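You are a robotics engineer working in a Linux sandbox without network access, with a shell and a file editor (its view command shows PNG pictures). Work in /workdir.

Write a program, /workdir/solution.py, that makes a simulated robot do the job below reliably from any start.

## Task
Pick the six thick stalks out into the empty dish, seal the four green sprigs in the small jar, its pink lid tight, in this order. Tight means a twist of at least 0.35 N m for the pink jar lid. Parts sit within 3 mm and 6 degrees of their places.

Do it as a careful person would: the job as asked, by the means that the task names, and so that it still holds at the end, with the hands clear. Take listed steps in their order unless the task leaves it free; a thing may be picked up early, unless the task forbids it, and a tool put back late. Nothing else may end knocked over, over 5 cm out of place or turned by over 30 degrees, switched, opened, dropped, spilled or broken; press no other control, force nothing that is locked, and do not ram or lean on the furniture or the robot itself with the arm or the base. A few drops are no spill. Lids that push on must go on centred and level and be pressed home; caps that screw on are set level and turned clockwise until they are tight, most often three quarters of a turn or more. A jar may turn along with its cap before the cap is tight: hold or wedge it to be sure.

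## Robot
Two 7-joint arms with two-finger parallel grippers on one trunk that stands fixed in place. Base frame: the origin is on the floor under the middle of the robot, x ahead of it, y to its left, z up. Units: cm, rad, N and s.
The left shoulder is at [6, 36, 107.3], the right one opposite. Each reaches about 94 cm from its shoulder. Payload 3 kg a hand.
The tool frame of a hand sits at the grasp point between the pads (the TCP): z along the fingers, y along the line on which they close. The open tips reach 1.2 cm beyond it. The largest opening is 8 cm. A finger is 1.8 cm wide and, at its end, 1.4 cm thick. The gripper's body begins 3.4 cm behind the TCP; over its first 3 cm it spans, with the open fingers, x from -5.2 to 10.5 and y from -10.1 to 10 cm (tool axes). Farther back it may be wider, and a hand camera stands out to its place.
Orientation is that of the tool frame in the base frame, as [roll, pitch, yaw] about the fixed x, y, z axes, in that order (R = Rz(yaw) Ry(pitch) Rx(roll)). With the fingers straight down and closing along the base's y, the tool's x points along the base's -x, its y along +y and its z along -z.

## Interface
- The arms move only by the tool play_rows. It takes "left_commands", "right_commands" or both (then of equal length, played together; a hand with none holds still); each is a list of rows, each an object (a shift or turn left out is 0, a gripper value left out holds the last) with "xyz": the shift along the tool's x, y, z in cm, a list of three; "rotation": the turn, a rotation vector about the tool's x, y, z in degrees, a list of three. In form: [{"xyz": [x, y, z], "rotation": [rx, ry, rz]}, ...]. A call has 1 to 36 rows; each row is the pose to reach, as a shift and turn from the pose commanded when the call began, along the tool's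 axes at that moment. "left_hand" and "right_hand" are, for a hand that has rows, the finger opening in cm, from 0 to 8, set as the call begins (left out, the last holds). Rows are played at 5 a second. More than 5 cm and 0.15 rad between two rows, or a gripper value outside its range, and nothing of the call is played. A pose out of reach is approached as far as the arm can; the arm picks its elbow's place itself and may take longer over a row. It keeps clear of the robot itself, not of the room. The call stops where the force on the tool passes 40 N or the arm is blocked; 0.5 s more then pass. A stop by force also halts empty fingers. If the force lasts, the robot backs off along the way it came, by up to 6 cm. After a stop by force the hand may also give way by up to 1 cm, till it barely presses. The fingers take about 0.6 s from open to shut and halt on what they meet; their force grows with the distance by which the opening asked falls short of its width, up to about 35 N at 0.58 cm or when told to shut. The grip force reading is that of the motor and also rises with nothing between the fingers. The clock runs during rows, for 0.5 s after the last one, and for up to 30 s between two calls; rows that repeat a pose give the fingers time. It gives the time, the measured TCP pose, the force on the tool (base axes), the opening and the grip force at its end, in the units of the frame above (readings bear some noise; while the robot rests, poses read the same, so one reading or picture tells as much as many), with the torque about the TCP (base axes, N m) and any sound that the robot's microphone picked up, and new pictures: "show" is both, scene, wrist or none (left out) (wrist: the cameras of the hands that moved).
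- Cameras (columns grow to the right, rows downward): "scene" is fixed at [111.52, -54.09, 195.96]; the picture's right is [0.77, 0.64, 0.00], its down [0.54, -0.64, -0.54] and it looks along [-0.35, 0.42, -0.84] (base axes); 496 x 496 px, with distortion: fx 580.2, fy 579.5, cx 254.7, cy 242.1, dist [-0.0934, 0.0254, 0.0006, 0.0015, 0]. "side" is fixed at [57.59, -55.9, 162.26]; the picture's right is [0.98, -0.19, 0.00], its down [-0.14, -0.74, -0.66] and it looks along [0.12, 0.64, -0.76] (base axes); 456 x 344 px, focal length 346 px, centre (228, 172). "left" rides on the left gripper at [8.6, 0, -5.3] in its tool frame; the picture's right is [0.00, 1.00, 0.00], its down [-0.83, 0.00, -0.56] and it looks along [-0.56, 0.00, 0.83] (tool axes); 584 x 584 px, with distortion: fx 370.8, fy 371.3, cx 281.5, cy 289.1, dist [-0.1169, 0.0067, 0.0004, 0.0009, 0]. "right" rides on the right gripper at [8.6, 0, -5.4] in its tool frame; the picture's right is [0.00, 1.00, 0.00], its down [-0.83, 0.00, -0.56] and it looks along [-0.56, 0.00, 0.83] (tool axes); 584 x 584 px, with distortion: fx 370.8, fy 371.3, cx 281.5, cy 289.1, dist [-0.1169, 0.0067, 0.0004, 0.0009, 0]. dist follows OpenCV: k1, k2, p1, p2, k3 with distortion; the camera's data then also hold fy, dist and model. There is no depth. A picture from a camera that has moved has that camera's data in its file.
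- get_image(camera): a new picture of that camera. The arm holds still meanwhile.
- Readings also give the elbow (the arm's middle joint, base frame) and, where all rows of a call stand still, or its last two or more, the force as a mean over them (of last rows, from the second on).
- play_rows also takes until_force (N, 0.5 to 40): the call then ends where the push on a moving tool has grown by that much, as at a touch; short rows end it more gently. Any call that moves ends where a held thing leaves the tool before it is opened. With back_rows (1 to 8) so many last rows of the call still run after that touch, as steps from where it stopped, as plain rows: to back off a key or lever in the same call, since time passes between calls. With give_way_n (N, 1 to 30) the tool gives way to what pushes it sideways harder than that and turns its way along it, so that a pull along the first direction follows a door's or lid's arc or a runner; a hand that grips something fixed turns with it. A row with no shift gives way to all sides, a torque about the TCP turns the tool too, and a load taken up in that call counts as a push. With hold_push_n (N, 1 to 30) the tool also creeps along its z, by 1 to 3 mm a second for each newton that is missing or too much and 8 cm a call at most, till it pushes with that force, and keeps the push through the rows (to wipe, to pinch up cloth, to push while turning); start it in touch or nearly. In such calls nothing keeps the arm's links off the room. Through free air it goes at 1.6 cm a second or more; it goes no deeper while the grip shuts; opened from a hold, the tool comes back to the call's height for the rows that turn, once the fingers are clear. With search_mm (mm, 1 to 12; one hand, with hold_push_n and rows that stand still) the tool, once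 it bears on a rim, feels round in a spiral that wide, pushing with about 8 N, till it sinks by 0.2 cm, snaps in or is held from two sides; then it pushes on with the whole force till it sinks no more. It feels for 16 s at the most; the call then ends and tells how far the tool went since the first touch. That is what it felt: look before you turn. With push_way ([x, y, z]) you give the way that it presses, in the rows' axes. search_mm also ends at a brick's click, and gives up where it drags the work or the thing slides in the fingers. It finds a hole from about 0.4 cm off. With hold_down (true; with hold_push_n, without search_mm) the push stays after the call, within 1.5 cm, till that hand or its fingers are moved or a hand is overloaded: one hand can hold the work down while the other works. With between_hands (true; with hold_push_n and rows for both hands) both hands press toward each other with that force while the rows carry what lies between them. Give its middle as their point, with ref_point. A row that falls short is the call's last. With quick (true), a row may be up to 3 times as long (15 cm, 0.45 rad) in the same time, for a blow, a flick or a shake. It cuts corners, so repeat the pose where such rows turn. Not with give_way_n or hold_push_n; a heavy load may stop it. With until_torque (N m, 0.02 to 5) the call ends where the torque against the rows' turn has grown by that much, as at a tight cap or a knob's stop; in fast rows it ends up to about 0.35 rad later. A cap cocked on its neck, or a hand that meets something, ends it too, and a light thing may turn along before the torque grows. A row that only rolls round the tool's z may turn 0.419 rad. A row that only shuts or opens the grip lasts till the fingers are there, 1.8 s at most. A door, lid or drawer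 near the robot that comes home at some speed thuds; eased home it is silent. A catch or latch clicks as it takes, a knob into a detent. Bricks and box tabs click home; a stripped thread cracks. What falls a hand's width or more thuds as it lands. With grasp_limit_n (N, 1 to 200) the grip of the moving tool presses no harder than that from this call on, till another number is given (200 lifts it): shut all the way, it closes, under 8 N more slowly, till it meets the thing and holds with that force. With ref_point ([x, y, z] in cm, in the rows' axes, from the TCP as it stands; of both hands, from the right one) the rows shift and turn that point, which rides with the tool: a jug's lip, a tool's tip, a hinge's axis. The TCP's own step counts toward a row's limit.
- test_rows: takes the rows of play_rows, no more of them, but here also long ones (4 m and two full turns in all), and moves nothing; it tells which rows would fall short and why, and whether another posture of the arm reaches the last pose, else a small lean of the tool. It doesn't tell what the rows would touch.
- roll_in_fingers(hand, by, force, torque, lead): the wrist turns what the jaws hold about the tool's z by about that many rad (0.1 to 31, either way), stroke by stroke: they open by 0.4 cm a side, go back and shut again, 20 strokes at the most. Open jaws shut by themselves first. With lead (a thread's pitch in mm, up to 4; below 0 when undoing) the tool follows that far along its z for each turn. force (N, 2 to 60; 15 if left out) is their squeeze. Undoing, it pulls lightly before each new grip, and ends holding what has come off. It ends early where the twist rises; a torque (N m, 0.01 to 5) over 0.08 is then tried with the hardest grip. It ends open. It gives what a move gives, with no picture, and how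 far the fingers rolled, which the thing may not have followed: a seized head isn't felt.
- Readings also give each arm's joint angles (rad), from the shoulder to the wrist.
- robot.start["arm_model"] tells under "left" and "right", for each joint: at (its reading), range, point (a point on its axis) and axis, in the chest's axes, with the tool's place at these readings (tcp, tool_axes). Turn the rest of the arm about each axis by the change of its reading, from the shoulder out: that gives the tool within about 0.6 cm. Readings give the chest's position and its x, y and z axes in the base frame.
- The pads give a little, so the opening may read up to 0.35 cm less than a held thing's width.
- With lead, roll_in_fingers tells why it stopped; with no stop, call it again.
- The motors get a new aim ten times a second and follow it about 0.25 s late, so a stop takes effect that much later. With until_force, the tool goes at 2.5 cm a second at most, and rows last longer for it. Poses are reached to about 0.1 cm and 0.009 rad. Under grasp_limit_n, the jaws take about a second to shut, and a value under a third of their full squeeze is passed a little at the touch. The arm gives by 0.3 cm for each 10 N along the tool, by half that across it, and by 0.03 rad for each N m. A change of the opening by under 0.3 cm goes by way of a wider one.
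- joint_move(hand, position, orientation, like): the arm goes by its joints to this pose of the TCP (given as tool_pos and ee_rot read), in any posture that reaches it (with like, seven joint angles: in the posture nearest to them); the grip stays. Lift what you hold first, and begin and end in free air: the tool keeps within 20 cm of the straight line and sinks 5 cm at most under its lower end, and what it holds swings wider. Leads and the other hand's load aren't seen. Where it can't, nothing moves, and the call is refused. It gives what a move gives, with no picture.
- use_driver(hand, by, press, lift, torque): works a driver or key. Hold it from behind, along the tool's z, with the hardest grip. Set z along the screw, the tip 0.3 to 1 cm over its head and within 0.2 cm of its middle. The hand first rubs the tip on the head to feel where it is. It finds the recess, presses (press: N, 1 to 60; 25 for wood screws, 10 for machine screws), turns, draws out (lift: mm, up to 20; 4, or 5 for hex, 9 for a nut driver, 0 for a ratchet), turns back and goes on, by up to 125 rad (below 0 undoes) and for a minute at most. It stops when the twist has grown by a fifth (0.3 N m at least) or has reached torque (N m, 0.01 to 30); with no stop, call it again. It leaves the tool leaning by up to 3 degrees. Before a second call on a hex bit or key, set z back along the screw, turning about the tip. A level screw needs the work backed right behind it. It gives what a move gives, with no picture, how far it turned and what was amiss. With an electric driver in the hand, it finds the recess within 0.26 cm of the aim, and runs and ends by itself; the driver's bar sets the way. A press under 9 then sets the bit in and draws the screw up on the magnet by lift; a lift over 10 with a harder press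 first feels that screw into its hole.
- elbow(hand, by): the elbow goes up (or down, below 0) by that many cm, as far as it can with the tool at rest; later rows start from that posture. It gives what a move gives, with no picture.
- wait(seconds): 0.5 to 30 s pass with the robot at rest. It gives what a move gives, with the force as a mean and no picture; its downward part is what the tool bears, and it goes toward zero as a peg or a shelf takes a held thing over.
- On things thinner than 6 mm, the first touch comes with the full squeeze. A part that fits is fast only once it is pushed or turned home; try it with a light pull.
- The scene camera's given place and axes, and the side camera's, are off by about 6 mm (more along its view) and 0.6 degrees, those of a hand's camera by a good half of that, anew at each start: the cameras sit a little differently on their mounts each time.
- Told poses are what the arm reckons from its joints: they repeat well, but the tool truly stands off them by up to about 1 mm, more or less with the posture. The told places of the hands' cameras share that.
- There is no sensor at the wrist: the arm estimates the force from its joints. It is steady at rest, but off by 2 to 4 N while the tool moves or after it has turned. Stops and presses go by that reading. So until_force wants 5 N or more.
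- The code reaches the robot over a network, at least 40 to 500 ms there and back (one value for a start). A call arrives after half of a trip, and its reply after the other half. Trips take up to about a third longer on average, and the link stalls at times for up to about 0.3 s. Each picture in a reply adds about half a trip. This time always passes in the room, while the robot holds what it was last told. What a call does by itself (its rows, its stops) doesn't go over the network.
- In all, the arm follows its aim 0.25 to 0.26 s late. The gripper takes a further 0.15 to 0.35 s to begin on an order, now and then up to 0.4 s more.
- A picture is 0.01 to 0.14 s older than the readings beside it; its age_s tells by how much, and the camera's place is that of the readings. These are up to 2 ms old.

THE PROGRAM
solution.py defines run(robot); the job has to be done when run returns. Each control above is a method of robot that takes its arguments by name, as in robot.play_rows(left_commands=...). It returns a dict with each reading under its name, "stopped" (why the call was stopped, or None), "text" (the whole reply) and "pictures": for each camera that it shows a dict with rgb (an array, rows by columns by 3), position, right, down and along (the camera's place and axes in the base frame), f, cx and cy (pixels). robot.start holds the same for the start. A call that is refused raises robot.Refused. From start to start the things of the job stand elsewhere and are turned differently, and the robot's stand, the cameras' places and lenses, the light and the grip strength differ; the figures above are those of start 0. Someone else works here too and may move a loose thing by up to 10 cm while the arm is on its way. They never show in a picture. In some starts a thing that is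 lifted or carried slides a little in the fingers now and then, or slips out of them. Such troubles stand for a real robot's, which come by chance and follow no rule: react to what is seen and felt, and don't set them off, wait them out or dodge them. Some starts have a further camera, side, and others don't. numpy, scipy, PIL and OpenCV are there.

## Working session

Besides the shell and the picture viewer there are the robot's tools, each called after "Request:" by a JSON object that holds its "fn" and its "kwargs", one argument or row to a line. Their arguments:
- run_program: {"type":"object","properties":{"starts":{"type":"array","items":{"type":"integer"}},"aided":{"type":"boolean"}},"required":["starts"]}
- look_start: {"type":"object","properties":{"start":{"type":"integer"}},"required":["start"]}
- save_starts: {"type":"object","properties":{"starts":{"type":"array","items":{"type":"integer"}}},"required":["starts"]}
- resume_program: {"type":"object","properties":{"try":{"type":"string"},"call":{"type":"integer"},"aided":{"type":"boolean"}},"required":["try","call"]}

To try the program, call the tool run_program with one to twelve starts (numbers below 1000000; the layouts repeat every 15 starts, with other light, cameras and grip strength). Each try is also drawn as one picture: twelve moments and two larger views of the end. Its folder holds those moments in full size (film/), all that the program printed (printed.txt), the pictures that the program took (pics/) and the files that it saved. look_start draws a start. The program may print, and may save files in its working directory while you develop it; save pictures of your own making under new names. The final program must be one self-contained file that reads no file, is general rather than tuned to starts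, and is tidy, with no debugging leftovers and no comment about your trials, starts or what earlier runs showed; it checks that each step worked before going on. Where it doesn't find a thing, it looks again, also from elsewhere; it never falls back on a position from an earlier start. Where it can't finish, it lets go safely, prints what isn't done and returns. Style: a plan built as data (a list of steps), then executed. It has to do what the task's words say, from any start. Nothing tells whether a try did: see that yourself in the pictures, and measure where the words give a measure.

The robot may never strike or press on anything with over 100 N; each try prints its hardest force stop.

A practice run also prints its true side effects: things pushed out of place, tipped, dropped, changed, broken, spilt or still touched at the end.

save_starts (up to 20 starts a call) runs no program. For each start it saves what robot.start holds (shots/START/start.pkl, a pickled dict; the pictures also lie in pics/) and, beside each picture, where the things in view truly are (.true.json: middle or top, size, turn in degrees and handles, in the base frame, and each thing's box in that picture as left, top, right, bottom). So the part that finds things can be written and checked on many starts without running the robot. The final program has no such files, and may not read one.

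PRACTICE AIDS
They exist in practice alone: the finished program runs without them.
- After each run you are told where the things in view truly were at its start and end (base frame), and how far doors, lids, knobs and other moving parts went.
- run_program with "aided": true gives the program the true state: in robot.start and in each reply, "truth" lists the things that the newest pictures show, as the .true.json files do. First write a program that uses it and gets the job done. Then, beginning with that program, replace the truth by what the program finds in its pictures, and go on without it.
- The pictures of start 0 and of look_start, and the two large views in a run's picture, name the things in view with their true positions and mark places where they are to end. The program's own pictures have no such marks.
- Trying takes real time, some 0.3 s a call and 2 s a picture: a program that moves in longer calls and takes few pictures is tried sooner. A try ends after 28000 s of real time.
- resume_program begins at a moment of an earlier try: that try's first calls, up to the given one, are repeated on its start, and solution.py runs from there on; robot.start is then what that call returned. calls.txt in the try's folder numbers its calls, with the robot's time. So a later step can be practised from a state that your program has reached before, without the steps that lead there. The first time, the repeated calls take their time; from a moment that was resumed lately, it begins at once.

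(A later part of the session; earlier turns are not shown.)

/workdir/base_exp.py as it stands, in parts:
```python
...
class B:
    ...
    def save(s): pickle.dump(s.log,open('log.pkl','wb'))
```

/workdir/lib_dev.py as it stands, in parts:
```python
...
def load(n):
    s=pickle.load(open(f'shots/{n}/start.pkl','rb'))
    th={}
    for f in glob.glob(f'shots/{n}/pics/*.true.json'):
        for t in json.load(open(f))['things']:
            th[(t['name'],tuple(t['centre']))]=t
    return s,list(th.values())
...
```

View /workdir/v.png

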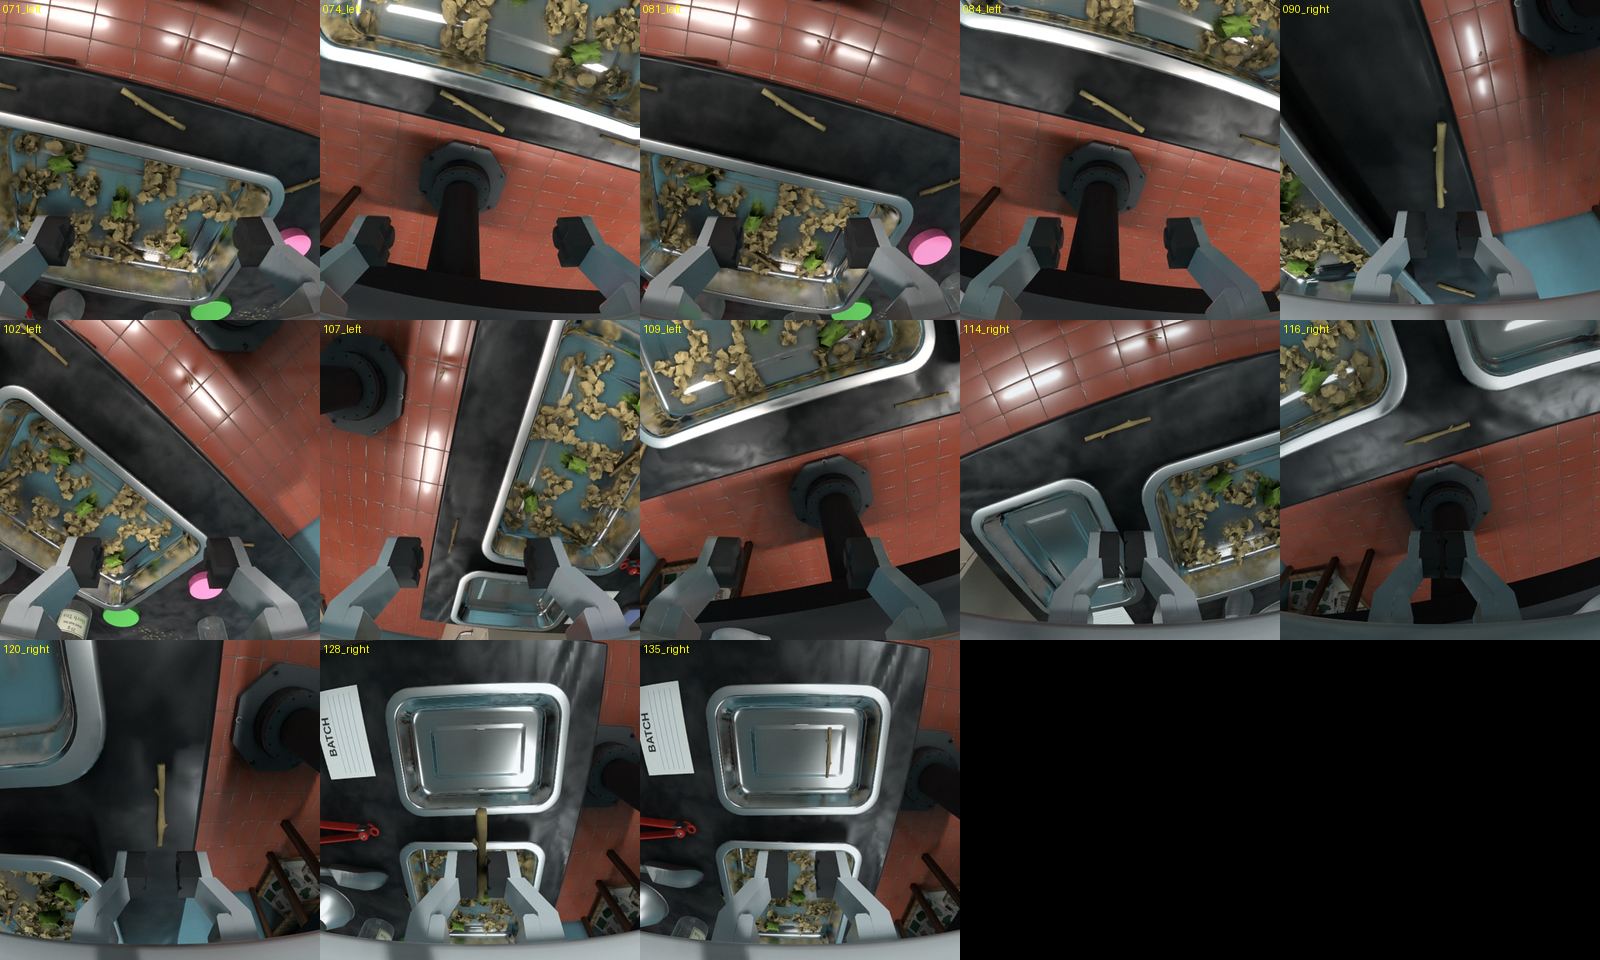

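```bash
cd /workdir && cat src/c_arm.py; sed -n 315,332p src/h_job.py
```

```text
# ---------------------------------------------------------------- arms

class Arm:
    """One arm with its gripper and camera. It keeps track of the pose last commanded."""

    YAW_SPAN, MOST_SLACK = 142 * DEG, 44

    def __init__(self, robot, side):
        self.robot, self.side, self.camera = robot, side, Camera()
        self.reply, self.holding, self.pressing, self.taken_at = robot.start, False, False, None
        self.empty_width = 0.0
        model = robot.start["arm_model"][side]
        joints, fingers = np.array(model["point"]), np.array(model["tool_axes"])[2]
        self.shoulder = robot.start["chest position"] + joints[0] @ np.array(robot.start["chest axes"])
        self.outward = np.sign(self.shoulder[1])
        self.length = norm(joints[3] - joints[1]) + norm(joints[4] - joints[3])
        hand = model["tcp"] - joints[4]
        self.hand_length = hand @ fingers
        self.wrist_offset = norm(hand - self.hand_length * fingers)
        self.middle_yaw = np.mean(model["range"][6]) * -(fingers @ model["axis"][6])
        self.place, self.axes = self.measured()
        self.eye = (robot.start["pictures"][side]["position"] - self.place) @ self.axes

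    def call(self, control, **arguments):
        self.pressing = "hold_push_n" in arguments
        try:
            self.reply = getattr(self.robot, control)(**arguments)
        except self.robot.Refused as why:
            raise Failed(str(why)) from why

    def read(self, name):
        return self.reply[f"{self.side}_{name}"]

    def measured(self):
        return np.array(self.read("tool_pos")), Rotation.from_euler("xyz", self.read("ee_rot")).as_matrix()

    @property
    def width(self):
        return self.read("grip_width")

    @property
    def yaw(self):
        return yaw_and_lean(self.axes)[0]

    def azimuth(self, place):
        return bearing(np.asarray(place)[..., :2] - self.shoulder[:2])

    def slack(self, place, axes):
        """How much farther the arm could stretch in this pose."""
        fingers = axes[..., 2]
        back = place - self.hand_length * fingers - self.shoulder
        along = (back * fingers).sum(-1)
        across = norm(back - along[..., None] * fingers)
        return self.length - np.hypot(along, across - self.wrist_offset)

    def within_reach(self, place, axes, margin):
        """The pose, shifted if the arm would have less slack than margin or be folded up."""
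        slack = self.slack(place, axes)
        shift = slack - np.clip(slack, margin, self.MOST_SLACK)
        return place + at_height(shift * heading(self.azimuth(place)), 0), axes

    def twist(self, place, yaw):
        """How far the last joint is from the middle of its range."""
        return wrap(yaw - self.azimuth(place) - self.middle_yaw)

    def yaw_for(self, place, twist):
        return self.azimuth(place) + self.middle_yaw + np.clip(twist, -self.YAW_SPAN, self.YAW_SPAN)

    def strain(self, place, axes):
        """A cost for poses near the limits of the arm; infinite beyond them."""
        slack, twist = self.slack(place, axes), abs(self.twist(place, yaw_and_lean(axes)[0])) / self.YAW_SPAN
        crossed = ramp(-self.outward * self.azimuth(place), 42 * DEG, 55 * DEG)
        cost = 0.6 * ramp(slack, 2, 0.3) + 3 * ramp(slack - self.MOST_SLACK, 1, 8) + 0.3 * twist ** 4 + 3 * crossed
        return np.where((slack > 0.3) & (twist < 1), cost, np.inf)

    def follow(self, waypoints, step=4.0, opening=None, **options):
        """Move through (place, axes) waypoints. Returns whether a touch, if one was asked for, ended the move."""
        path, place, axes = [], self.place, self.axes
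        step, swing = (min(step, 2.5), 0.11) if self.holding else (step, 0.14)
        for goal, goal_axes in waypoints:
            spin = Rotation.from_matrix(axes.T @ goal_axes).as_rotvec()
            count = int(np.ceil(max(norm(goal - place) / step, norm(spin) / swing, 1e-6)))
            path += [(place + (goal - place) * t, axes @ turn(spin * t)) for t in np.arange(1, count + 1) / count]
            place, axes = path[-1]
        for first in range(0, len(path), 36):
            part = path[first:first + 36]
            rows = [{"xyz": (self.axes.T @ (p - self.place)).tolist(),
                     "rotation": Rotation.from_matrix(self.axes.T @ a).as_rotvec(degrees=True).tolist()}
                    for p, a in part]
            order = {f"{self.side}_commands": rows}
            if opening is not None and first == 0:
                order[f"{self.side}_hand"] = float(min(opening, 8))
            self.call("play_rows", **order, **options)
            self.settle(*part[-1])
            stopped = self.reply["stopped"]
            note_reply(self) #DBG
            if self.holding and (self.width < self.empty_width or "left the" in (stopped or "")):
                self.holding = False
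                raise Failed("the load slipped out of the fingers")
            if stopped and "until_force" not in options:
                raise Failed(stopped)
            if stopped:
                return True
            if norm(self.place - part[-1][0]) > 0.9:
                raise Failed("the arm fell short")
        return False

    def settle(self, goal, goal_axes):
        """Work out the commanded pose after a call, which may have ended part of the way along."""
        place, axes = self.measured()
        if self.reply["stopped"]:
            way = goal - self.place
            self.place = self.place + way * ((place - self.place) @ way) / max(way @ way, 1e-9)
        else:
            self.place, self.axes = goal, goal_axes
        if norm(place - self.place) > 0.45:
            self.place = place
        if Rotation.from_matrix(self.axes.T @ axes).magnitude() > 0.04:
            self.axes = axes

    def move(self, place, axes=None, **options):
        return self.follow([(place, self.axes if axes is None else axes)], **options)

    def travel(self, place, axes, height, **options):
        """Rise to height, cross over turning the wrist the way its range allows, and come down."""
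        start, end = (at_height(p, max(p[2], height)) for p in (self.place, place))
        (yaw0, lean0), (yaw1, lean1) = yaw_and_lean(self.axes), yaw_and_lean(axes)
        yaw1 = yaw0 + self.twist(end, yaw1) - self.twist(start, yaw0) + self.azimuth(end) - self.azimuth(start)
        legs = int(np.ceil(abs(yaw1 - yaw0) / 1.1 + 1e-6))
        route = [(start + (end - start) * t, attitude(yaw0 + (yaw1 - yaw0) * t, lean0 + (lean1 - lean0) * t))
                 for t in np.linspace(0, 1, legs + 1)]
        self.follow([self.within_reach(*pose, 0.3) for pose in route] + [(place, axes)], **options)
        self.place, self.axes = self.measured()

    def untangle(self, height):
        """If the elbow or the forearm has wandered round, rise and go back to the plain posture."""
        joints, azimuth = self.read("joint angles"), self.azimuth(self.place)
        if max(abs(joints[0] - azimuth * -self.outward), abs(joints[2]), abs(joints[4]) - 0.4) < 1.6:
            return
        place = at_height(self.shoulder[:2] + 66 * heading(azimuth), height)
        axes = attitude(self.yaw_for(place, np.clip(self.twist(self.place, self.yaw), -1.5, 1.5)))
        self.move(at_height(self.place, max(self.place[2], height - 5)))
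        with suppress(Failed):
            self.call("joint_move", hand=self.side, position=place.tolist(),
                      orientation=Rotation.from_matrix(axes).as_euler("xyz").tolist(),
                      like=[float(azimuth * -self.outward), 0.5, 0, 1.6, 0, 1, float(np.clip(joints[6], -1.5, 1.5))])
        self.place, self.axes = self.measured()
        say("UNTANGLE", joints, self.read("joint angles"), self.reply["stopped"], self.holding) #DBG

    def lower(self, place):
        """Come down to a place in free air, giving up at the first touch."""
        if self.move(place, step=0.45, until_force=9):
            raise Failed("something is in the way")

    def feel_down(self, place, span):
        """Feel for a surface within span of the place's height. Returns how far above it that is, or None."""
        self.lower(place + UP * span)
        if not self.move(place - UP, step=0.1, until_force=6):
            return None
        return self.measured()[0][2] - place[2]

    def grip(self, force, opening=3.0):
        """Close the fingers toward this opening. Returns the width at which they halt."""
        self.empty_width = opening + 0.09
        try:
            self.follow([(self.place, self.axes)] * 8, opening=opening, grasp_limit_n=force)
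        finally:
            self.holding, self.taken_at = self.width > self.empty_width, (self.place, self.axes)
        return self.width

    def release(self, opening):
        """Open the fingers, and take back the depth that a press has left in the commanded pose."""
        pressed, self.holding = self.pressing, False
        self.follow([(self.place, self.axes)] * 4, opening=opening)
        if pressed:
            with suppress(Failed):
                self.move(self.place + 1.1 * UP)
            self.place, self.axes = self.measured()

    def picture(self):
        reply = self.robot.get_image(camera=self.side)
        note_picture(self, reply) #DBG
        return View(reply["pictures"][self.side], self.camera, self.measured(), self.width)

    def viewpoint(self, target, distance, yaw, oblique):
        """The pose in which the camera sees the target past the fingers, looking toward yaw and off the vertical."""
        aim = 23 * DEG
        yaw = self.yaw_for(target, self.twist(target, yaw))
        for lean in np.arange(0, 40, 3) * (DEG if self.slack(target, FINGERS_DOWN) < 20 else -DEG / 2):
            axes = attitude(yaw, heading(yaw) * (oblique - aim) + heading(self.azimuth(target)) * lean)
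            place = target - axes @ (self.eye + distance * np.array([-np.sin(aim), 0, np.cos(aim)]))
            if 1.5 < self.slack(place, axes) < self.MOST_SLACK - 4:
                break
        return self.within_reach(place, axes, 1.5)
    def into_dish(self, grasp):
        """Lay a held stalk across the dish, apart from the others. Returns whether the arm reaches that far."""
        def crowding(load):
            askew = np.sin(bearing(load[:, 6] - load[:, 0]) - self.bench.dish.yaw)
            slot = wrap((load[:, 3, :2] - self.bench.dish.centre) @ self.bench.dish.axes[1], 2.2)
            return (0.8 * abs(askew) + 0.2 * abs(slot)
                    + sum(3 * ramp(stalk.distance(load).min(1), 1.8, 0.6) for stalk in self.laid))

        self.locate_pan("dish", grasp.arm)
        return self.lay(grasp, self.bench.dish, crowding) is not None

    def into_jar(self, grasp):
        """Let a held sprig go in the jar's mouth. Returns whether the arm reaches that far."""
        bench, arm = self.bench, grasp.arm
        axes, pitch, _ = tilted(range(0, 360, 15), range(-24, 25, 6), [0])
        lowest = (gripper_points(arm.width + 1) @ axes[:, 2].T).min(0)
        places = at_height(bench.jar - (axes @ grasp.load[3])[:, :2], bench.table + JAR_HEIGHT + 0.35 - lowest)
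        swing = abs(arm.twist(places, yaw_and_lean(axes)[0]) - arm.twist(arm.place, arm.yaw))
```

```bash
cd /workdir && cat src/g_look.py
```

```text
# ---------------------------------------------------------------- looking the bench over

# First views from high up: (reach from the shoulder, degrees outward), in rounds.
OVERVIEW = [[(42, 20), (48, 2), (55, -12), (61, -23)], [(50, 55), (55, 35), (61, 18)], [(40, -35), (50, -35), (61, -5)]]
# Views of the bench: (beyond the tray's middle, to its left, distance, turn of the hand, slant), angles in degrees.
SURVEY = ([(-8, left, 30, 0, 12) for left in (-30, -10, 10, 30)] + [(22, left, 32, 0, 28) for left in (30, 16, 2, -14)]
          + [(0, left, 20, 80, 15) for left in (-7, 7)] + [(13, left, 33, 165, -6) for left in (30, 10, -10, -30)]
          + [(0, left, 20, 165, 8) for left in (-7, 7)])
WIDER_SURVEY = [(beyond, left, 32, spin, 8) for left in (-44, 48) for beyond, spin in ((-6, 0), (8, 150))]


class Scout:
    """The robot's arms, and what their cameras have seen of the bench."""

    def __init__(self, robot):
        self.robot = robot
        self.arms = [Arm(robot, side) for side in ("left", "right")]
        self.out = list(self.arms)
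        self.bench, self.jar_view, self.surveys, self.laid = None, None, 0, []
        self.slid = {"tray": np.zeros(2), "dish": np.zeros(2)}

    @property
    def ceiling(self):
        return self.bench.table + TRAVEL_HEIGHT if self.bench else 0.0

    def nearest(self, xy):
        return min(self.arms, key=lambda arm: norm(xy[:2] - arm.shoulder[:2]))

    def use(self, *arms):
        """Park whichever arm is not wanted over the bench."""
        for arm in self.out:
            if arm not in arms:
                azimuth = arm.azimuth(self.bench.tray.centre) + arm.outward * 58 * DEG
                place = at_height(arm.shoulder[:2] + 61 * heading(azimuth), self.bench.table + 38)
                arm.untangle(self.ceiling + 12)
                arm.travel(place, attitude(azimuth), place[2])
        self.out = list(arms)

    def go(self, arm, place, axes, **options):
        """Bring an arm over a place, no lower than the height at which it clears everything."""
        self.use(arm)
        arm.untangle(self.ceiling + 12)
        arm.travel(at_height(place, max(place[2], self.ceiling)), axes, self.ceiling, **options)

    def look(self, arm, target, distance, yaw, oblique, **options):
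        self.go(arm, *arm.viewpoint(target, distance, yaw, oblique * DEG), **options)
        return arm.picture()

    def look_round(self, arm, target, distance, count=3):
        twists = np.linspace(-1, 1, count) * (count - 1) / count * np.pi
        return [self.look(arm, target, distance, arm.yaw_for(target, twist), 14)
                for twist in (twists if arm.twist(arm.place, arm.yaw) < 0 else -twists)]

    def find_tray(self):
        """Look the bench over from high up, which also gives the table's height."""
        def hover(arm, reach, azimuth):
            way = heading(arm.outward * azimuth * DEG)
            place = arm.shoulder + at_height(reach * way, 13)
            arm.travel(place, attitude(bearing(way), -10 * DEG * way), place[2], opening=8)
            return arm

        views = []
        for arm in self.arms:
            hover(arm, *OVERVIEW[0][0])
        for stations in OVERVIEW:
            for arm in self.arms:
                views += [hover(arm, *station).picture() for station in stations]
                hover(arm, 35, 20)
            for table in itertools.islice(surfaces(calibrate(views)), 4):
                tray = find_pan(views, TRAY_SIZE, table, Grid((55, 0), (55, 95), 0.3))
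                say("first table", table, tray and (tray.centre, tray.score)) #DBG
                if tray:
                    self.bench = Bench(tray.facing(bearing(tray.centre)))
                    return
        raise Failed("the tray is not in sight")

    def survey(self):
        """Look at the whole bench from near and find everything anew. Each repeat looks wider and from elsewhere."""
        bench, again = self.bench, self.surveys
        self.surveys += 1
        middle = bench.tray.centre + min(again, 3) * heading(2.4 * again)
        views = []
        for arm in sorted(self.arms, key=lambda arm: arm not in self.out):
            for beyond, left, distance, spin, oblique in SURVEY + WIDER_SURVEY * (again > 0):
                xy = middle + np.dot((beyond, left), bench.tray.axes)
                if self.nearest(xy) is arm:
                    yaw = arm.azimuth(xy) - arm.outward * spin * DEG + 0.4 * np.sin(2.4 * again)
                    views.append(self.look(arm, at_height(xy, bench.table), distance, yaw, oblique, opening=8))
        if bench.dish is None:
            self.tune_cameras(views)
        coarse, medium, fine = (Grid(bench.tray.centre + 2 * bench.tray.axes[0], (29 if again else 21, 54), cell,
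                                     bench.tray.yaw) for cell in (0.3, 0.12, 0.08))
        tray = find_pan(views, TRAY_SIZE, bench.table, coarse)
        dish = tray and find_pan(views, DISH_SIZE, bench.table, coarse, tray)
        jar, score = find_mouth(views, medium, bench.table + JAR_HEIGHT, JAR_MOUTH)
        say("survey", again, "table", bench.table, "tray", tray and (tray.centre, tray.score), "dish", dish and (dish.centre, dish.score), "jar", jar, score) #DBG
        if not dish or score < 0.25:
            raise Failed("the tray, the dish or the jar is not in sight")
        bench.dish, bench.jar = bench.dish or dish, jar
        self.place_pan("tray", tray)
        self.place_pan("dish", dish)
        bench.lid = find_lid(views, bench.pans, medium, LID_HEIGHT)
        bench.pieces = self.loose("stalk", views, fine) + self.loose("sprig", views, medium)
        say(" ".join(describe(p) for p in bench.pieces)) #DBG
        bench.clutter = self.map_clutter(views)

    def tune_cameras(self, views):
        """Refine the cameras' mounts and the table's height, and take the bare table as grey."""
        tray = self.bench.tray
        tray.table = next(surfaces(calibrate(views)), tray.table)
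        around = Grid(tray.centre, (16, 30), 0.5, tray.yaw).xy
        around = at_height(around[tray.outside(around) > 3], tray.table)[None]
        for camera in {view.camera for view in views}:
            samples = [view.sample(around, view.chroma()) for view in views if view.camera is camera]
            camera.cast = camera.cast + np.median(np.concatenate([chroma[ok] for chroma, ok in samples]), 0)

    def map_clutter(self, views):
        """The tops of the things that are no part of the job. The open glass jar shows by its mouth alone."""
        bench, tray = self.bench, self.bench.tray
        grid = Grid(tray.centre + 10 * tray.axes[0], (26, 56), 0.4, tray.yaw)
        known = [(grid.xy - tray.centre) @ tray.axes[0] < -TRAY_SIZE[0] / 2]
        known += [pan.outside(grid.xy) < 1.5 for pan in bench.pans]
        known += [norm(grid.xy - centre) < 4 for centre in (bench.jar, bench.lid) if centre is not None]
        known += [piece.distance(grid.xy) < piece.width / 2 + 1 for piece in bench.pieces if piece.score > 0.5]
        tops = find_clutter(views, bench.table, grid, ~np.any(known, 0))
        behind = Grid(tray.centre + 25 * tray.axes[0], (12, 40), 0.12, tray.yaw)
        glass, score = find_mouth(views, behind, bench.table + BIG_JAR_HEIGHT, BIG_JAR_MOUTH)
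        say("big jar", glass, score) #DBG
        if score > 0.27:
            tops[norm(grid.xy - glass) < BIG_JAR_RADIUS + 0.6] = bench.table + BIG_JAR_HEIGHT + 0.5
        return grid, tops

    def loose(self, kind, views, grid):
        """The pieces of a kind on the grid that are not yet in their vessel."""
        bench = self.bench
        if kind == "sprig":
            return find_sprigs(views, bench.pans, grid, bench.jar)
        stalks = find_stalks(views, bench.pans, grid)
        for pan in bench.pans:
            around = Grid(pan.centre, np.divide(pan.size[:2], 2) + 4, grid.cell, pan.yaw)
            stalks += find_stalks(views, bench.pans, min(grid, around, key=lambda patch: patch.xy.size), pan)
        return [stalk for stalk in stalks if bench.dish.outside(stalk.centre) > -2]

    def search(self, kind, xy):
        """Find the pieces of a kind around a place anew. Returns how many more of them lie there than were known."""
        def near(piece):
            return piece.kind == kind and norm(piece.centre - xy[:2]) < 12.5

        bench = self.bench
        views = self.look_round(self.nearest(xy), at_height(xy, bench.table), 26)
        found = list(filter(near, self.loose(kind, views, Grid(xy, 16, 0.08))))
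        known = filter(near, bench.pieces)
        gain = sum(piece.score > 0.4 for piece in found) - sum(piece.score > 0.4 for piece in known)
        bench.pieces = [piece for piece in bench.pieces if not near(piece)] + found
        say("search", xy, gain, " ".join(describe(p) for p in found)) #DBG
        return gain

    def place_pan(self, name, pan):
        """Note a pan's new place; what lies in it has gone along. A long shift is taken to be someone else's doing."""
        was = getattr(self.bench, name)
        shift = pan.centre - was.centre
        for piece in self.bench.pieces + self.laid:
            if piece.floor > pan.table and was.outside(piece.centre) < 0.6:
                piece.centre = piece.centre + shift
        self.slid[name] = self.slid[name] + shift * (norm(shift) < LONGEST_SLIDE + 0.4)
        setattr(self.bench, name, pan.facing(was.yaw))

    def locate_pan(self, name, arm, views=None):
        """Find the tray or the dish again. Returns the views that show it."""
        bench, pan = self.bench, getattr(self.bench, name)
        target = at_height(pan.centre, pan.top)
        views = views or [self.look(arm, target, pan.size[1] + 3, arm.yaw, 12)]
        found, score = fit_pan(views, pan, 0.15)
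        say("  ", name, found.centre, found.yaw / DEG, score) #DBG
        if score < 0.58:
            views = self.look_round(arm, target, 36)
            found = find_pan(views, pan.size, pan.table, Grid(target, 34, 0.3), bench.tray if name == "dish" else None)
            say("  refound", found and (found.centre, found.yaw / DEG, found.score)) #DBG
        if not found:
            raise Failed(f"the {name} is not in sight")
        self.place_pan(name, found)
        return views

    def locate_jar(self, arm, count=1):
        """Find the open jar again, from so many sides. Returns how far it is from where it was."""
        bench, was, top = self.bench, self.bench.jar, self.bench.table + JAR_HEIGHT
        mouth = at_height(was, top)
        for _ in range(3):
            views = self.look_round(arm, mouth, 15, count) if count > 1 else [self.look(arm, mouth, 15, arm.yaw, 20)]
            found, score = find_mouth(views, Grid(mouth, 5, 0.04), top, JAR_MOUTH)
            say("jar", found, score, error("sample jar", found)) #DBG
            if score > 0.09 and norm(found - mouth[:2]) < 0.7:
                bench.jar, self.jar_view = found, (arm, views[0])
                return norm(found - was)
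            views = self.look_round(arm, at_height(was, top), 28, 4)
            mouth = at_height(find_mouth(views, Grid(was, 16, 0.1), top, JAR_MOUTH)[0], top)
        raise Failed("the jar is not in sight")

    def locate_lid(self, arm, xy, height):
        """Find the lid near a place, its top this high over the table."""
        bench = self.bench
        for distance in (20, 32, 20, 20):
            views = self.look_round(arm, at_height(xy, bench.table + height), distance, 2 if distance == 20 else 3)
            found = find_lid(views, bench.pans, Grid(xy, 16, 0.15), height)
            if found is not None and norm(found - xy) < 1.5 and distance == 20:
                say(error("pink jar lid", found)) #DBG
                return found
            xy = xy if found is None else found
        raise Failed("the lid is not in sight")

    def sight_piece(self, piece, views):
        """The piece as these views show it, near where it is thought to lie."""
        found = [other for other in self.loose(piece.kind, views, Grid(piece.centre, 7, 0.06, piece.yaw))
                 if piece.matches(other)]
        note_sighting(piece, views) #DBG
        if not found:
            raise Failed(f"no {piece.kind} lies there")
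        say("  sight", describe(found[0])) #DBG
        return found[0]

    def inspect(self, piece):
        """Look at a piece from close by, and at the vessels that stand near it."""
        bench, arm = self.bench, self.nearest(piece.centre)
        if norm(piece.centre - bench.jar) < 18:
            self.locate_jar(arm)
        views = self.look_round(arm, at_height(piece.centre, piece.floor), 19, 2 if piece.score > 0.7 else 3)
        for name in ("tray", "dish"):
            if abs(getattr(bench, name).outside(piece.centre)) < 6:
                self.locate_pan(name, arm, views)
        return self.sight_piece(piece, views), views

    def stalks_in_dish(self, views):
        dish = self.bench.dish
        stalks = find_stalks(views, self.bench.pans, Grid(dish.centre, np.divide(dish.size[:2], 2), 0.08, dish.yaw))
        say("  in dish", np.array([stalk.score for stalk in stalks])) #DBG
        return [stalk for stalk in stalks if stalk.score > 0.42 and dish.outside(stalk.centre) < -2]

    def jar_gained(self, arm, before, closely):
        """Whether a sprig has come into the jar since the arm took that view of it, and not to lie beside it."""
        bench = self.bench
        self.go(arm, *before.tool_pose)
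        change = green_change(before, arm.picture(), bench.jar, bench.table + 2.5)
        moved = self.locate_jar(arm) > 0.7
        say("  jar change", change, moved) #DBG
        if change > 1.2 and not (closely or moved):
            return True
        return self.search("sprig", bench.jar) < 1 and (change > 1.2 or moved)

    def carries_leaves(self, arm, kind):
        """Whether tan shows beside the held piece against two parts of the table beyond the tray."""
        tray, grid = self.bench.tray, Grid((1, 0), (2.5, 1.5), 0.04)
        views = [self.look(arm, at_height(tray.centre + np.dot((1, left), tray.axes), tray.top), 18, tray.yaw, 38)
                 for left in (-3, 3)]
        tan = np.min([view.in_hand("tan", grid, 0.8) for view in views], 0)
        leaves = ndimage.binary_opening((tan > 0.3) & (abs(grid.xy[..., 1]) > 0.4), iterations=3)
        say("  leaves", leaves.sum() * grid.cell ** 2) #DBG
        return leaves.sum() * grid.cell ** 2 > (0.22 if kind == "stalk" else 0.04)
```

```bash
cd /workdir && cat > t40.py <<'EOF'
import sys, json, glob, os, re
import numpy as np
from PIL import Image, ImageDraw
def proj(j, p):
    d=np.array(p)-j['position']; z=d@j['along']; x=d@j['right']/z; y=d@j['down']/z
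    k=j.get('dist',[0]*5); r=x*x+y*y; s=1+k[0]*r+k[1]*r*r
    return j['cx']+j['f']*x*s, j['cy']+j.get('fy',j['f'])*y*s, z
def last_view(run, p, zmax, vmax=330):
    best=None
    for f in sorted(glob.glob(f'runs/{run}/pics/*.json')):
        if 'true' in f or 'scene' in f or 'side' in f: continue
        j=json.load(open(f)); u,v,z=proj(j,p)
        if 0<z<zmax and 150<u<430 and 110<v<vmax: best=(f[:-5]+'.png',u,v,z,j)
    return best
def make(runs, out, half, zmax, size=320, cols=5):
    rows=(len(runs)+cols-1)//cols
    im=Image.new('RGB',(cols*size,rows*size)); d=ImageDraw.Draw(im)
    for i,(run,p) in enumerate(runs):
        f,u,v,z,j=last_view(run,p,zmax); h=half*j['f']/z
        im.paste(Image.open(f).crop((int(u-h),int(v-h),int(u+h),int(v+h))).resize((size,size),Image.LANCZOS),((i%cols)*size,(i//cols)*size))
        d.text(((i%cols)*size+3,(i//cols)*size+3),run[-3:]+' '+os.path.basename(f)[:-4],fill=(255,255,0))
    im.save(out)
if __name__=='__main__':
    D={185:(69,-22.3),186:(69.5,-22.3),187:(69,-26.7),188:(65.3,-24.3),189:(69.7,-25.1),190:(73.7,-14.6),191:(66.6,-26.6),192:(70.1,-24.2),194:(65.6,-22)}
    make([(f'040_start{s}',(*p,76.6)) for s,p in D.items()],'v.png',12,26)
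EOF
python t40.py; grep -n "TRAVEL_HEIGHT\|_SIZE =\|JAR_HEIGHT.*=" src/a_head.py
python - <<'EOF'
from PIL import Image, ImageDraw
import glob
S=[185,186,187,188,189,190,191,192,194]
im=Image.new('RGB',(5*320,2*320)); d=ImageDraw.Draw(im)
for i,s in enumerate(S):
    f=sorted(glob.glob(f'/workdir/runs/040_start{s}/film/*.png'))
    if i==0: print([x.split('/')[-1] for x in f])
    im.paste(Image.open(f[11] if len(f)>11 else f[-1]).resize((320,320)),((i%5)*320,(i//5)*320)); d.text(((i%5)*320+3,(i//5)*320+3),str(s),fill=(255,255,0))
im.save('/workdir/v2.png')
EOF
```

```text
19:TRAY_SIZE, DISH_SIZE = (22.6, 32.0, 4.5), (17.0, 22.6, 3.0)
21:JAR_RADIUS, JAR_HEIGHT, JAR_MOUTH = 2.9, 8.8, 2.58
22:BIG_JAR_RADIUS, BIG_JAR_HEIGHT, BIG_JAR_MOUTH = 3.8, 10.5, 3.4
27:TRAVEL_HEIGHT = 14.0
['00_0s.png', '01_35s.png', '02_66s.png', '03_132s.png', '04_192s.png', '05_245s.png', '06_346s.png', '07_436s.png', '08_607s.png', '09_843s.png', '10_939s.png', '11_1059s.png']
```

View /workdir/v.png

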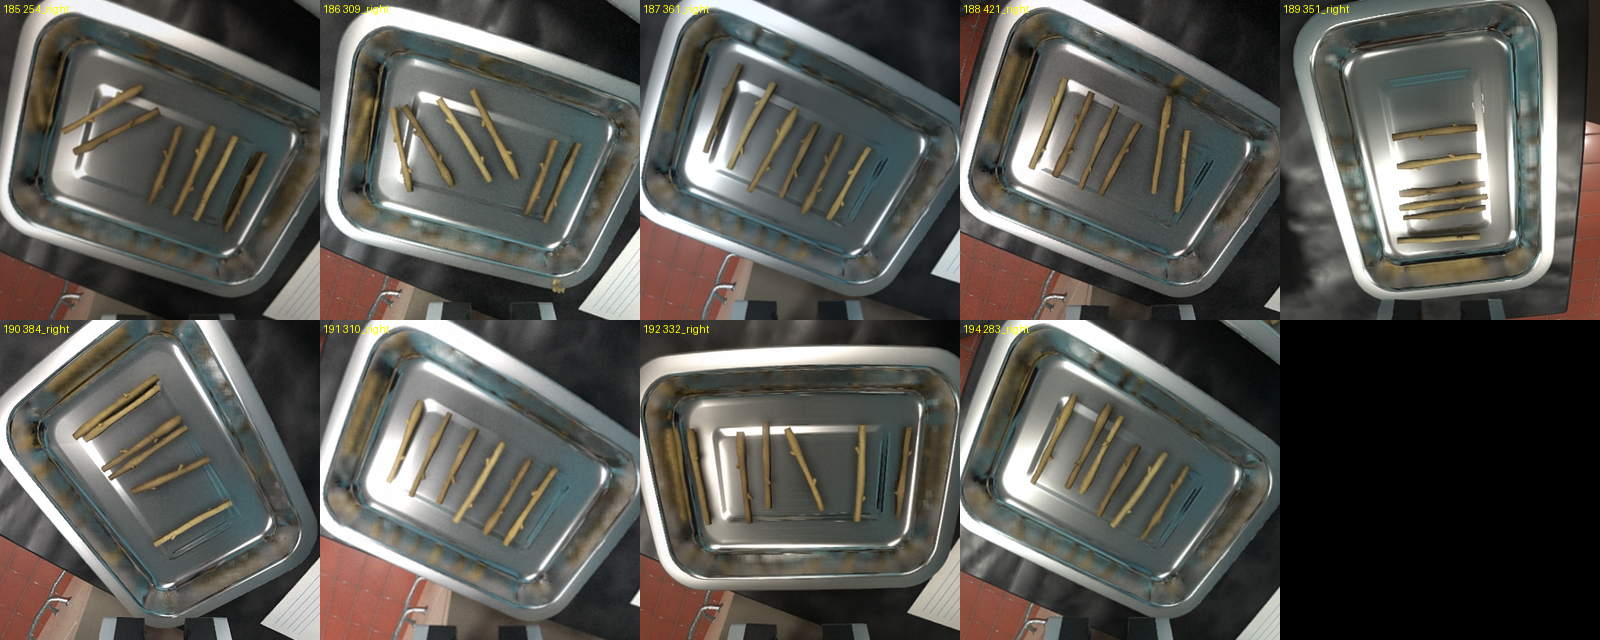

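View /workdir/v2.png

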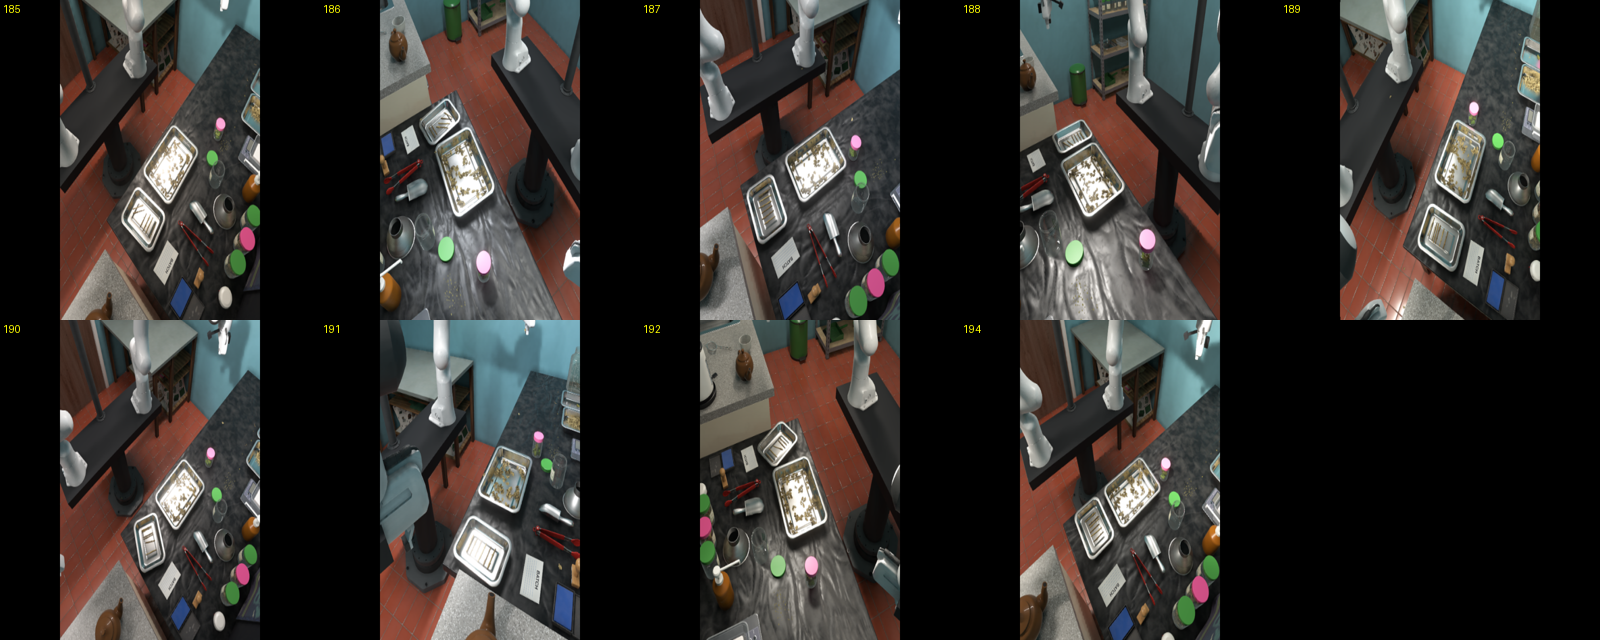

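```bash
cd /workdir && sed -n 1,135p src/f_grasp.py; cat build.sh; cat ed.py; grep -h "SETBACK" runs/03[79]_start*/log.txt | sed 's/^[0-9. ]*//' | cut -c1-70 | sed 's/^\[[^]]*\]//' | sort | uniq -c | sort -rn | head
```

```text
# ---------------------------------------------------------------- planning grasps

@dataclass
class Bench:
    """What is known to be on the table."""
    tray: Pan
    dish: Pan = None
    jar: np.ndarray = None
    lid: np.ndarray = None
    clutter: tuple = None
    pieces: list = field(default_factory=list)

    @property
    def table(self):
        return self.tray.table

    @property
    def pans(self):
        return [pan for pan in (self.tray, self.dish) if pan]

    def tops(self, xy, without=None):
        """The height of what stands at these places; zero where nothing does."""
        grid, clutter = self.clutter
        layers = [clutter[grid.cells(xy)]] + [pan.walls(xy) for pan in self.pans if pan is not without]
        for centre, radius, height in ((self.jar, JAR_RADIUS + 0.3, JAR_HEIGHT + 0.3),
                                       (self.lid, LID_RADIUS, LID_HEIGHT)):
            if centre is not None and centre is not without:
                layers.append((norm(xy - centre) < radius) * (self.table + height))
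        layers += [(piece.distance(xy) < piece.width / 2) * (piece.floor + piece.width)
                   for piece in self.pieces if piece is not without and piece.score > 0.5]
        return np.max(layers, 0)


def wire(corners, spacing):
    """Points along the closed line through the corners."""
    corners = np.array(corners, float)
    return np.concatenate([np.linspace(a, b, int(norm(b - a) / spacing) + 1, endpoint=False)
                           for a, b in zip(corners, np.roll(corners, -1, 0))])


def gripper_points(opening):
    """Points along the edges of the fingers and of the gripper's body, in tool axes."""
    fingers = [wire([(face * x, side * (opening / 2 + y), z) for x, y, z in FINGER_PROFILE], 0.6)
               for face in (-1, 1) for side in (-1, 1)]
    body = [wire([(back, -half, z), (front, -half, z), (front, half, z), (back, half, z)], 0.3 * -z - 0.3)
            for back, front, half, z in BODY_SECTIONS]
    return np.concatenate(fingers + body)


def carried(points, places, axes):
    """Points given in tool axes, for each pose of the tool."""
    return np.float32(places[:, None] + points @ axes.swapaxes(1, 2))


class Obstacles:
    """The tops of all that stands around a place, widened by each of the margins."""

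    MARGINS = [(0.2, 0.03, np.inf), (0.4, 0.08, 1.0), (0.8, 0.08, 0.4), (1.6, 0.8, 0.2)]

    def __init__(self, bench, centre, without=None, half=17):
        self.grid, self.table, self.layers = Grid(centre, half, 0.1), bench.table, []
        tops = np.float32(bench.tops(self.grid.xy, without))
        for beside, above, cost in self.MARGINS:
            disc = np.uint8(norm(Grid((0, 0), beside, self.grid.cell).xy) < beside + 0.03)
            self.layers.append((cv2.dilate(tops, disc) + above, cost))

    def cost(self, places, axes, opening, load=None):
        """For each pose of the tool, how tight it is; infinite where the gripper or the load's points collide."""
        own = gripper_points(opening)
        points = carried(own, places, axes)
        total = np.where((points[:, own[:, 2] < -3, 2] < self.table + 1).any(1), np.inf, 0.0)
        if load is not None:
            points = np.concatenate([points, np.broadcast_to(load, (len(points), *load.shape[-2:]))], 1)
        cells = self.grid.cells(points)
        for tops, cost in self.layers:
            total[(points[..., 2] < tops[cells]).any(1)] += cost
        return total


@dataclass
class Grasp:
    """A pose of the tool.

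    For taking a piece, load holds points along it in tool axes, litter is the share of leaves between
    the fingers, and lift is how far the tool rises from touching the floor before they close.
    """
    arm: Arm
    place: np.ndarray
    axes: np.ndarray
    opening: float
    cost: float
    load: np.ndarray = None
    litter: float = 0.0
    lift: float = 0.0


def best_pose(arms, places, axes, opening, cost):
    totals = np.array([cost + arm.strain(places, axes) for arm in arms])
    which, k = np.unravel_index(totals.argmin(), totals.shape)
    return Grasp(arms[which], places[k], axes[k], opening, totals[which, k])


def tilted(yaws, pitches, rolls):
    """Tool axes for all combinations of these angles in degrees, with the pitch and the roll of each."""
    angles = np.array(list(itertools.product(-np.asarray(yaws), pitches, rolls)))
    return FINGERS_DOWN @ Rotation.from_euler("ZYX", angles, degrees=True).as_matrix(), angles[:, 1], angles[:, 2]


def bites(piece):
    """Ways to take a piece: (shift along it, shift across it, skew of the fingers in degrees, opening, cost)."""
    stalk = piece.kind == "stalk"
    skews, shifts = (range(-60, 61, 15), np.arange(-3, 4) * 0.8) if stalk else (range(-40, 41, 8), (-0.5, 0, 0.5))
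    for skew, shift, play in itertools.product(skews, shifts, (0.3, 0.5)):
        angle = abs(skew) * DEG
        if stalk:
            opening = (STALK_WIDTH + 2 * play) / np.cos(angle) + 1.9 * np.tan(angle)
            cost = 2.5 * angle ** 2 + abs(shift) * (0.1 + 0.3 * angle)
        else:
            opening = SPRIG_WIDTH + 3 * play + (SPRIG_LENGTH - SPRIG_WIDTH) * np.sin(angle)
            cost = 20 * angle ** 2 + abs(shift) * (1 + 10 * angle)
        yield shift, 0.0, skew, opening, cost + 0.25 * (play < 0.5)
    for aside in (0.0, -0.3, 0.3, -0.55, 0.55):
        yield 0.0, aside, 90, min(8, piece.length + 1.1), (2.6 if stalk else 1.5) + 2 * abs(aside)


def plan_grasp(bench, piece, arms, handicap):
    """The best grasp of a piece, with the tips on the floor. Its cost is infinite if there is none."""
    stalk, obstacles, found = piece.kind == "stalk", Obstacles(bench, piece.centre, piece), []
    pad = np.array(list(itertools.product(np.linspace(-0.9, 0.9, 19), [0], np.linspace(-0.6, 1.2, 19))))
    for shift, aside, skew, opening, cost in bites(piece):
        swivel = skew % 90 and skew * stalk
        steepest = 19 if skew == 90 and stalk else 500 / max(abs(swivel), 1)
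        axes, pitch, roll = tilted(piece.yaw / DEG + skew + np.array([0, 180]),
#!/bin/sh
# ./build.sh        -> debug build;  ./build.sh final -> clean build
cd /workdir
if [ "$1" = final ]; then cat src/*.py | grep -v '#DBG$' > solution.py; else cat src/*.py dbg.py > solution.py; fi
python -m py_compile solution.py && wc -l solution.py
def sub(f,*pairs):
    f='/workdir/'+(f if '.' in f else __import__('glob').glob('src/'+f+'*')[0]); s=open(f).read()
    for a,b in zip(pairs[::2],pairs[1::2]):
        if isinstance(a,tuple):
            i=s.index(a[0]); j=s.index(a[1],i+1) if a[1] else len(s); s=s[:i]+b+s[j:]
        else:
            assert s.count(a)==1,(s.count(a),a); s=s.replace(a,b)
    open(f,'w').write(s)
     19 SETBACK no stalk lies there
      9 SETBACK the fingers did not close on a sprig alone
      8 SETBACK the load slipped out of the fingers
      7 SETBACK the fingers did not close on a stalk alone
```

```bash
cd /workdir && python - <<'EOF'
from t40 import *
make([('040_start186',(69.5,-22.3,76.6))],'v.png',15,26,size=800,cols=1)
EOF
```

```text
(no output)
```

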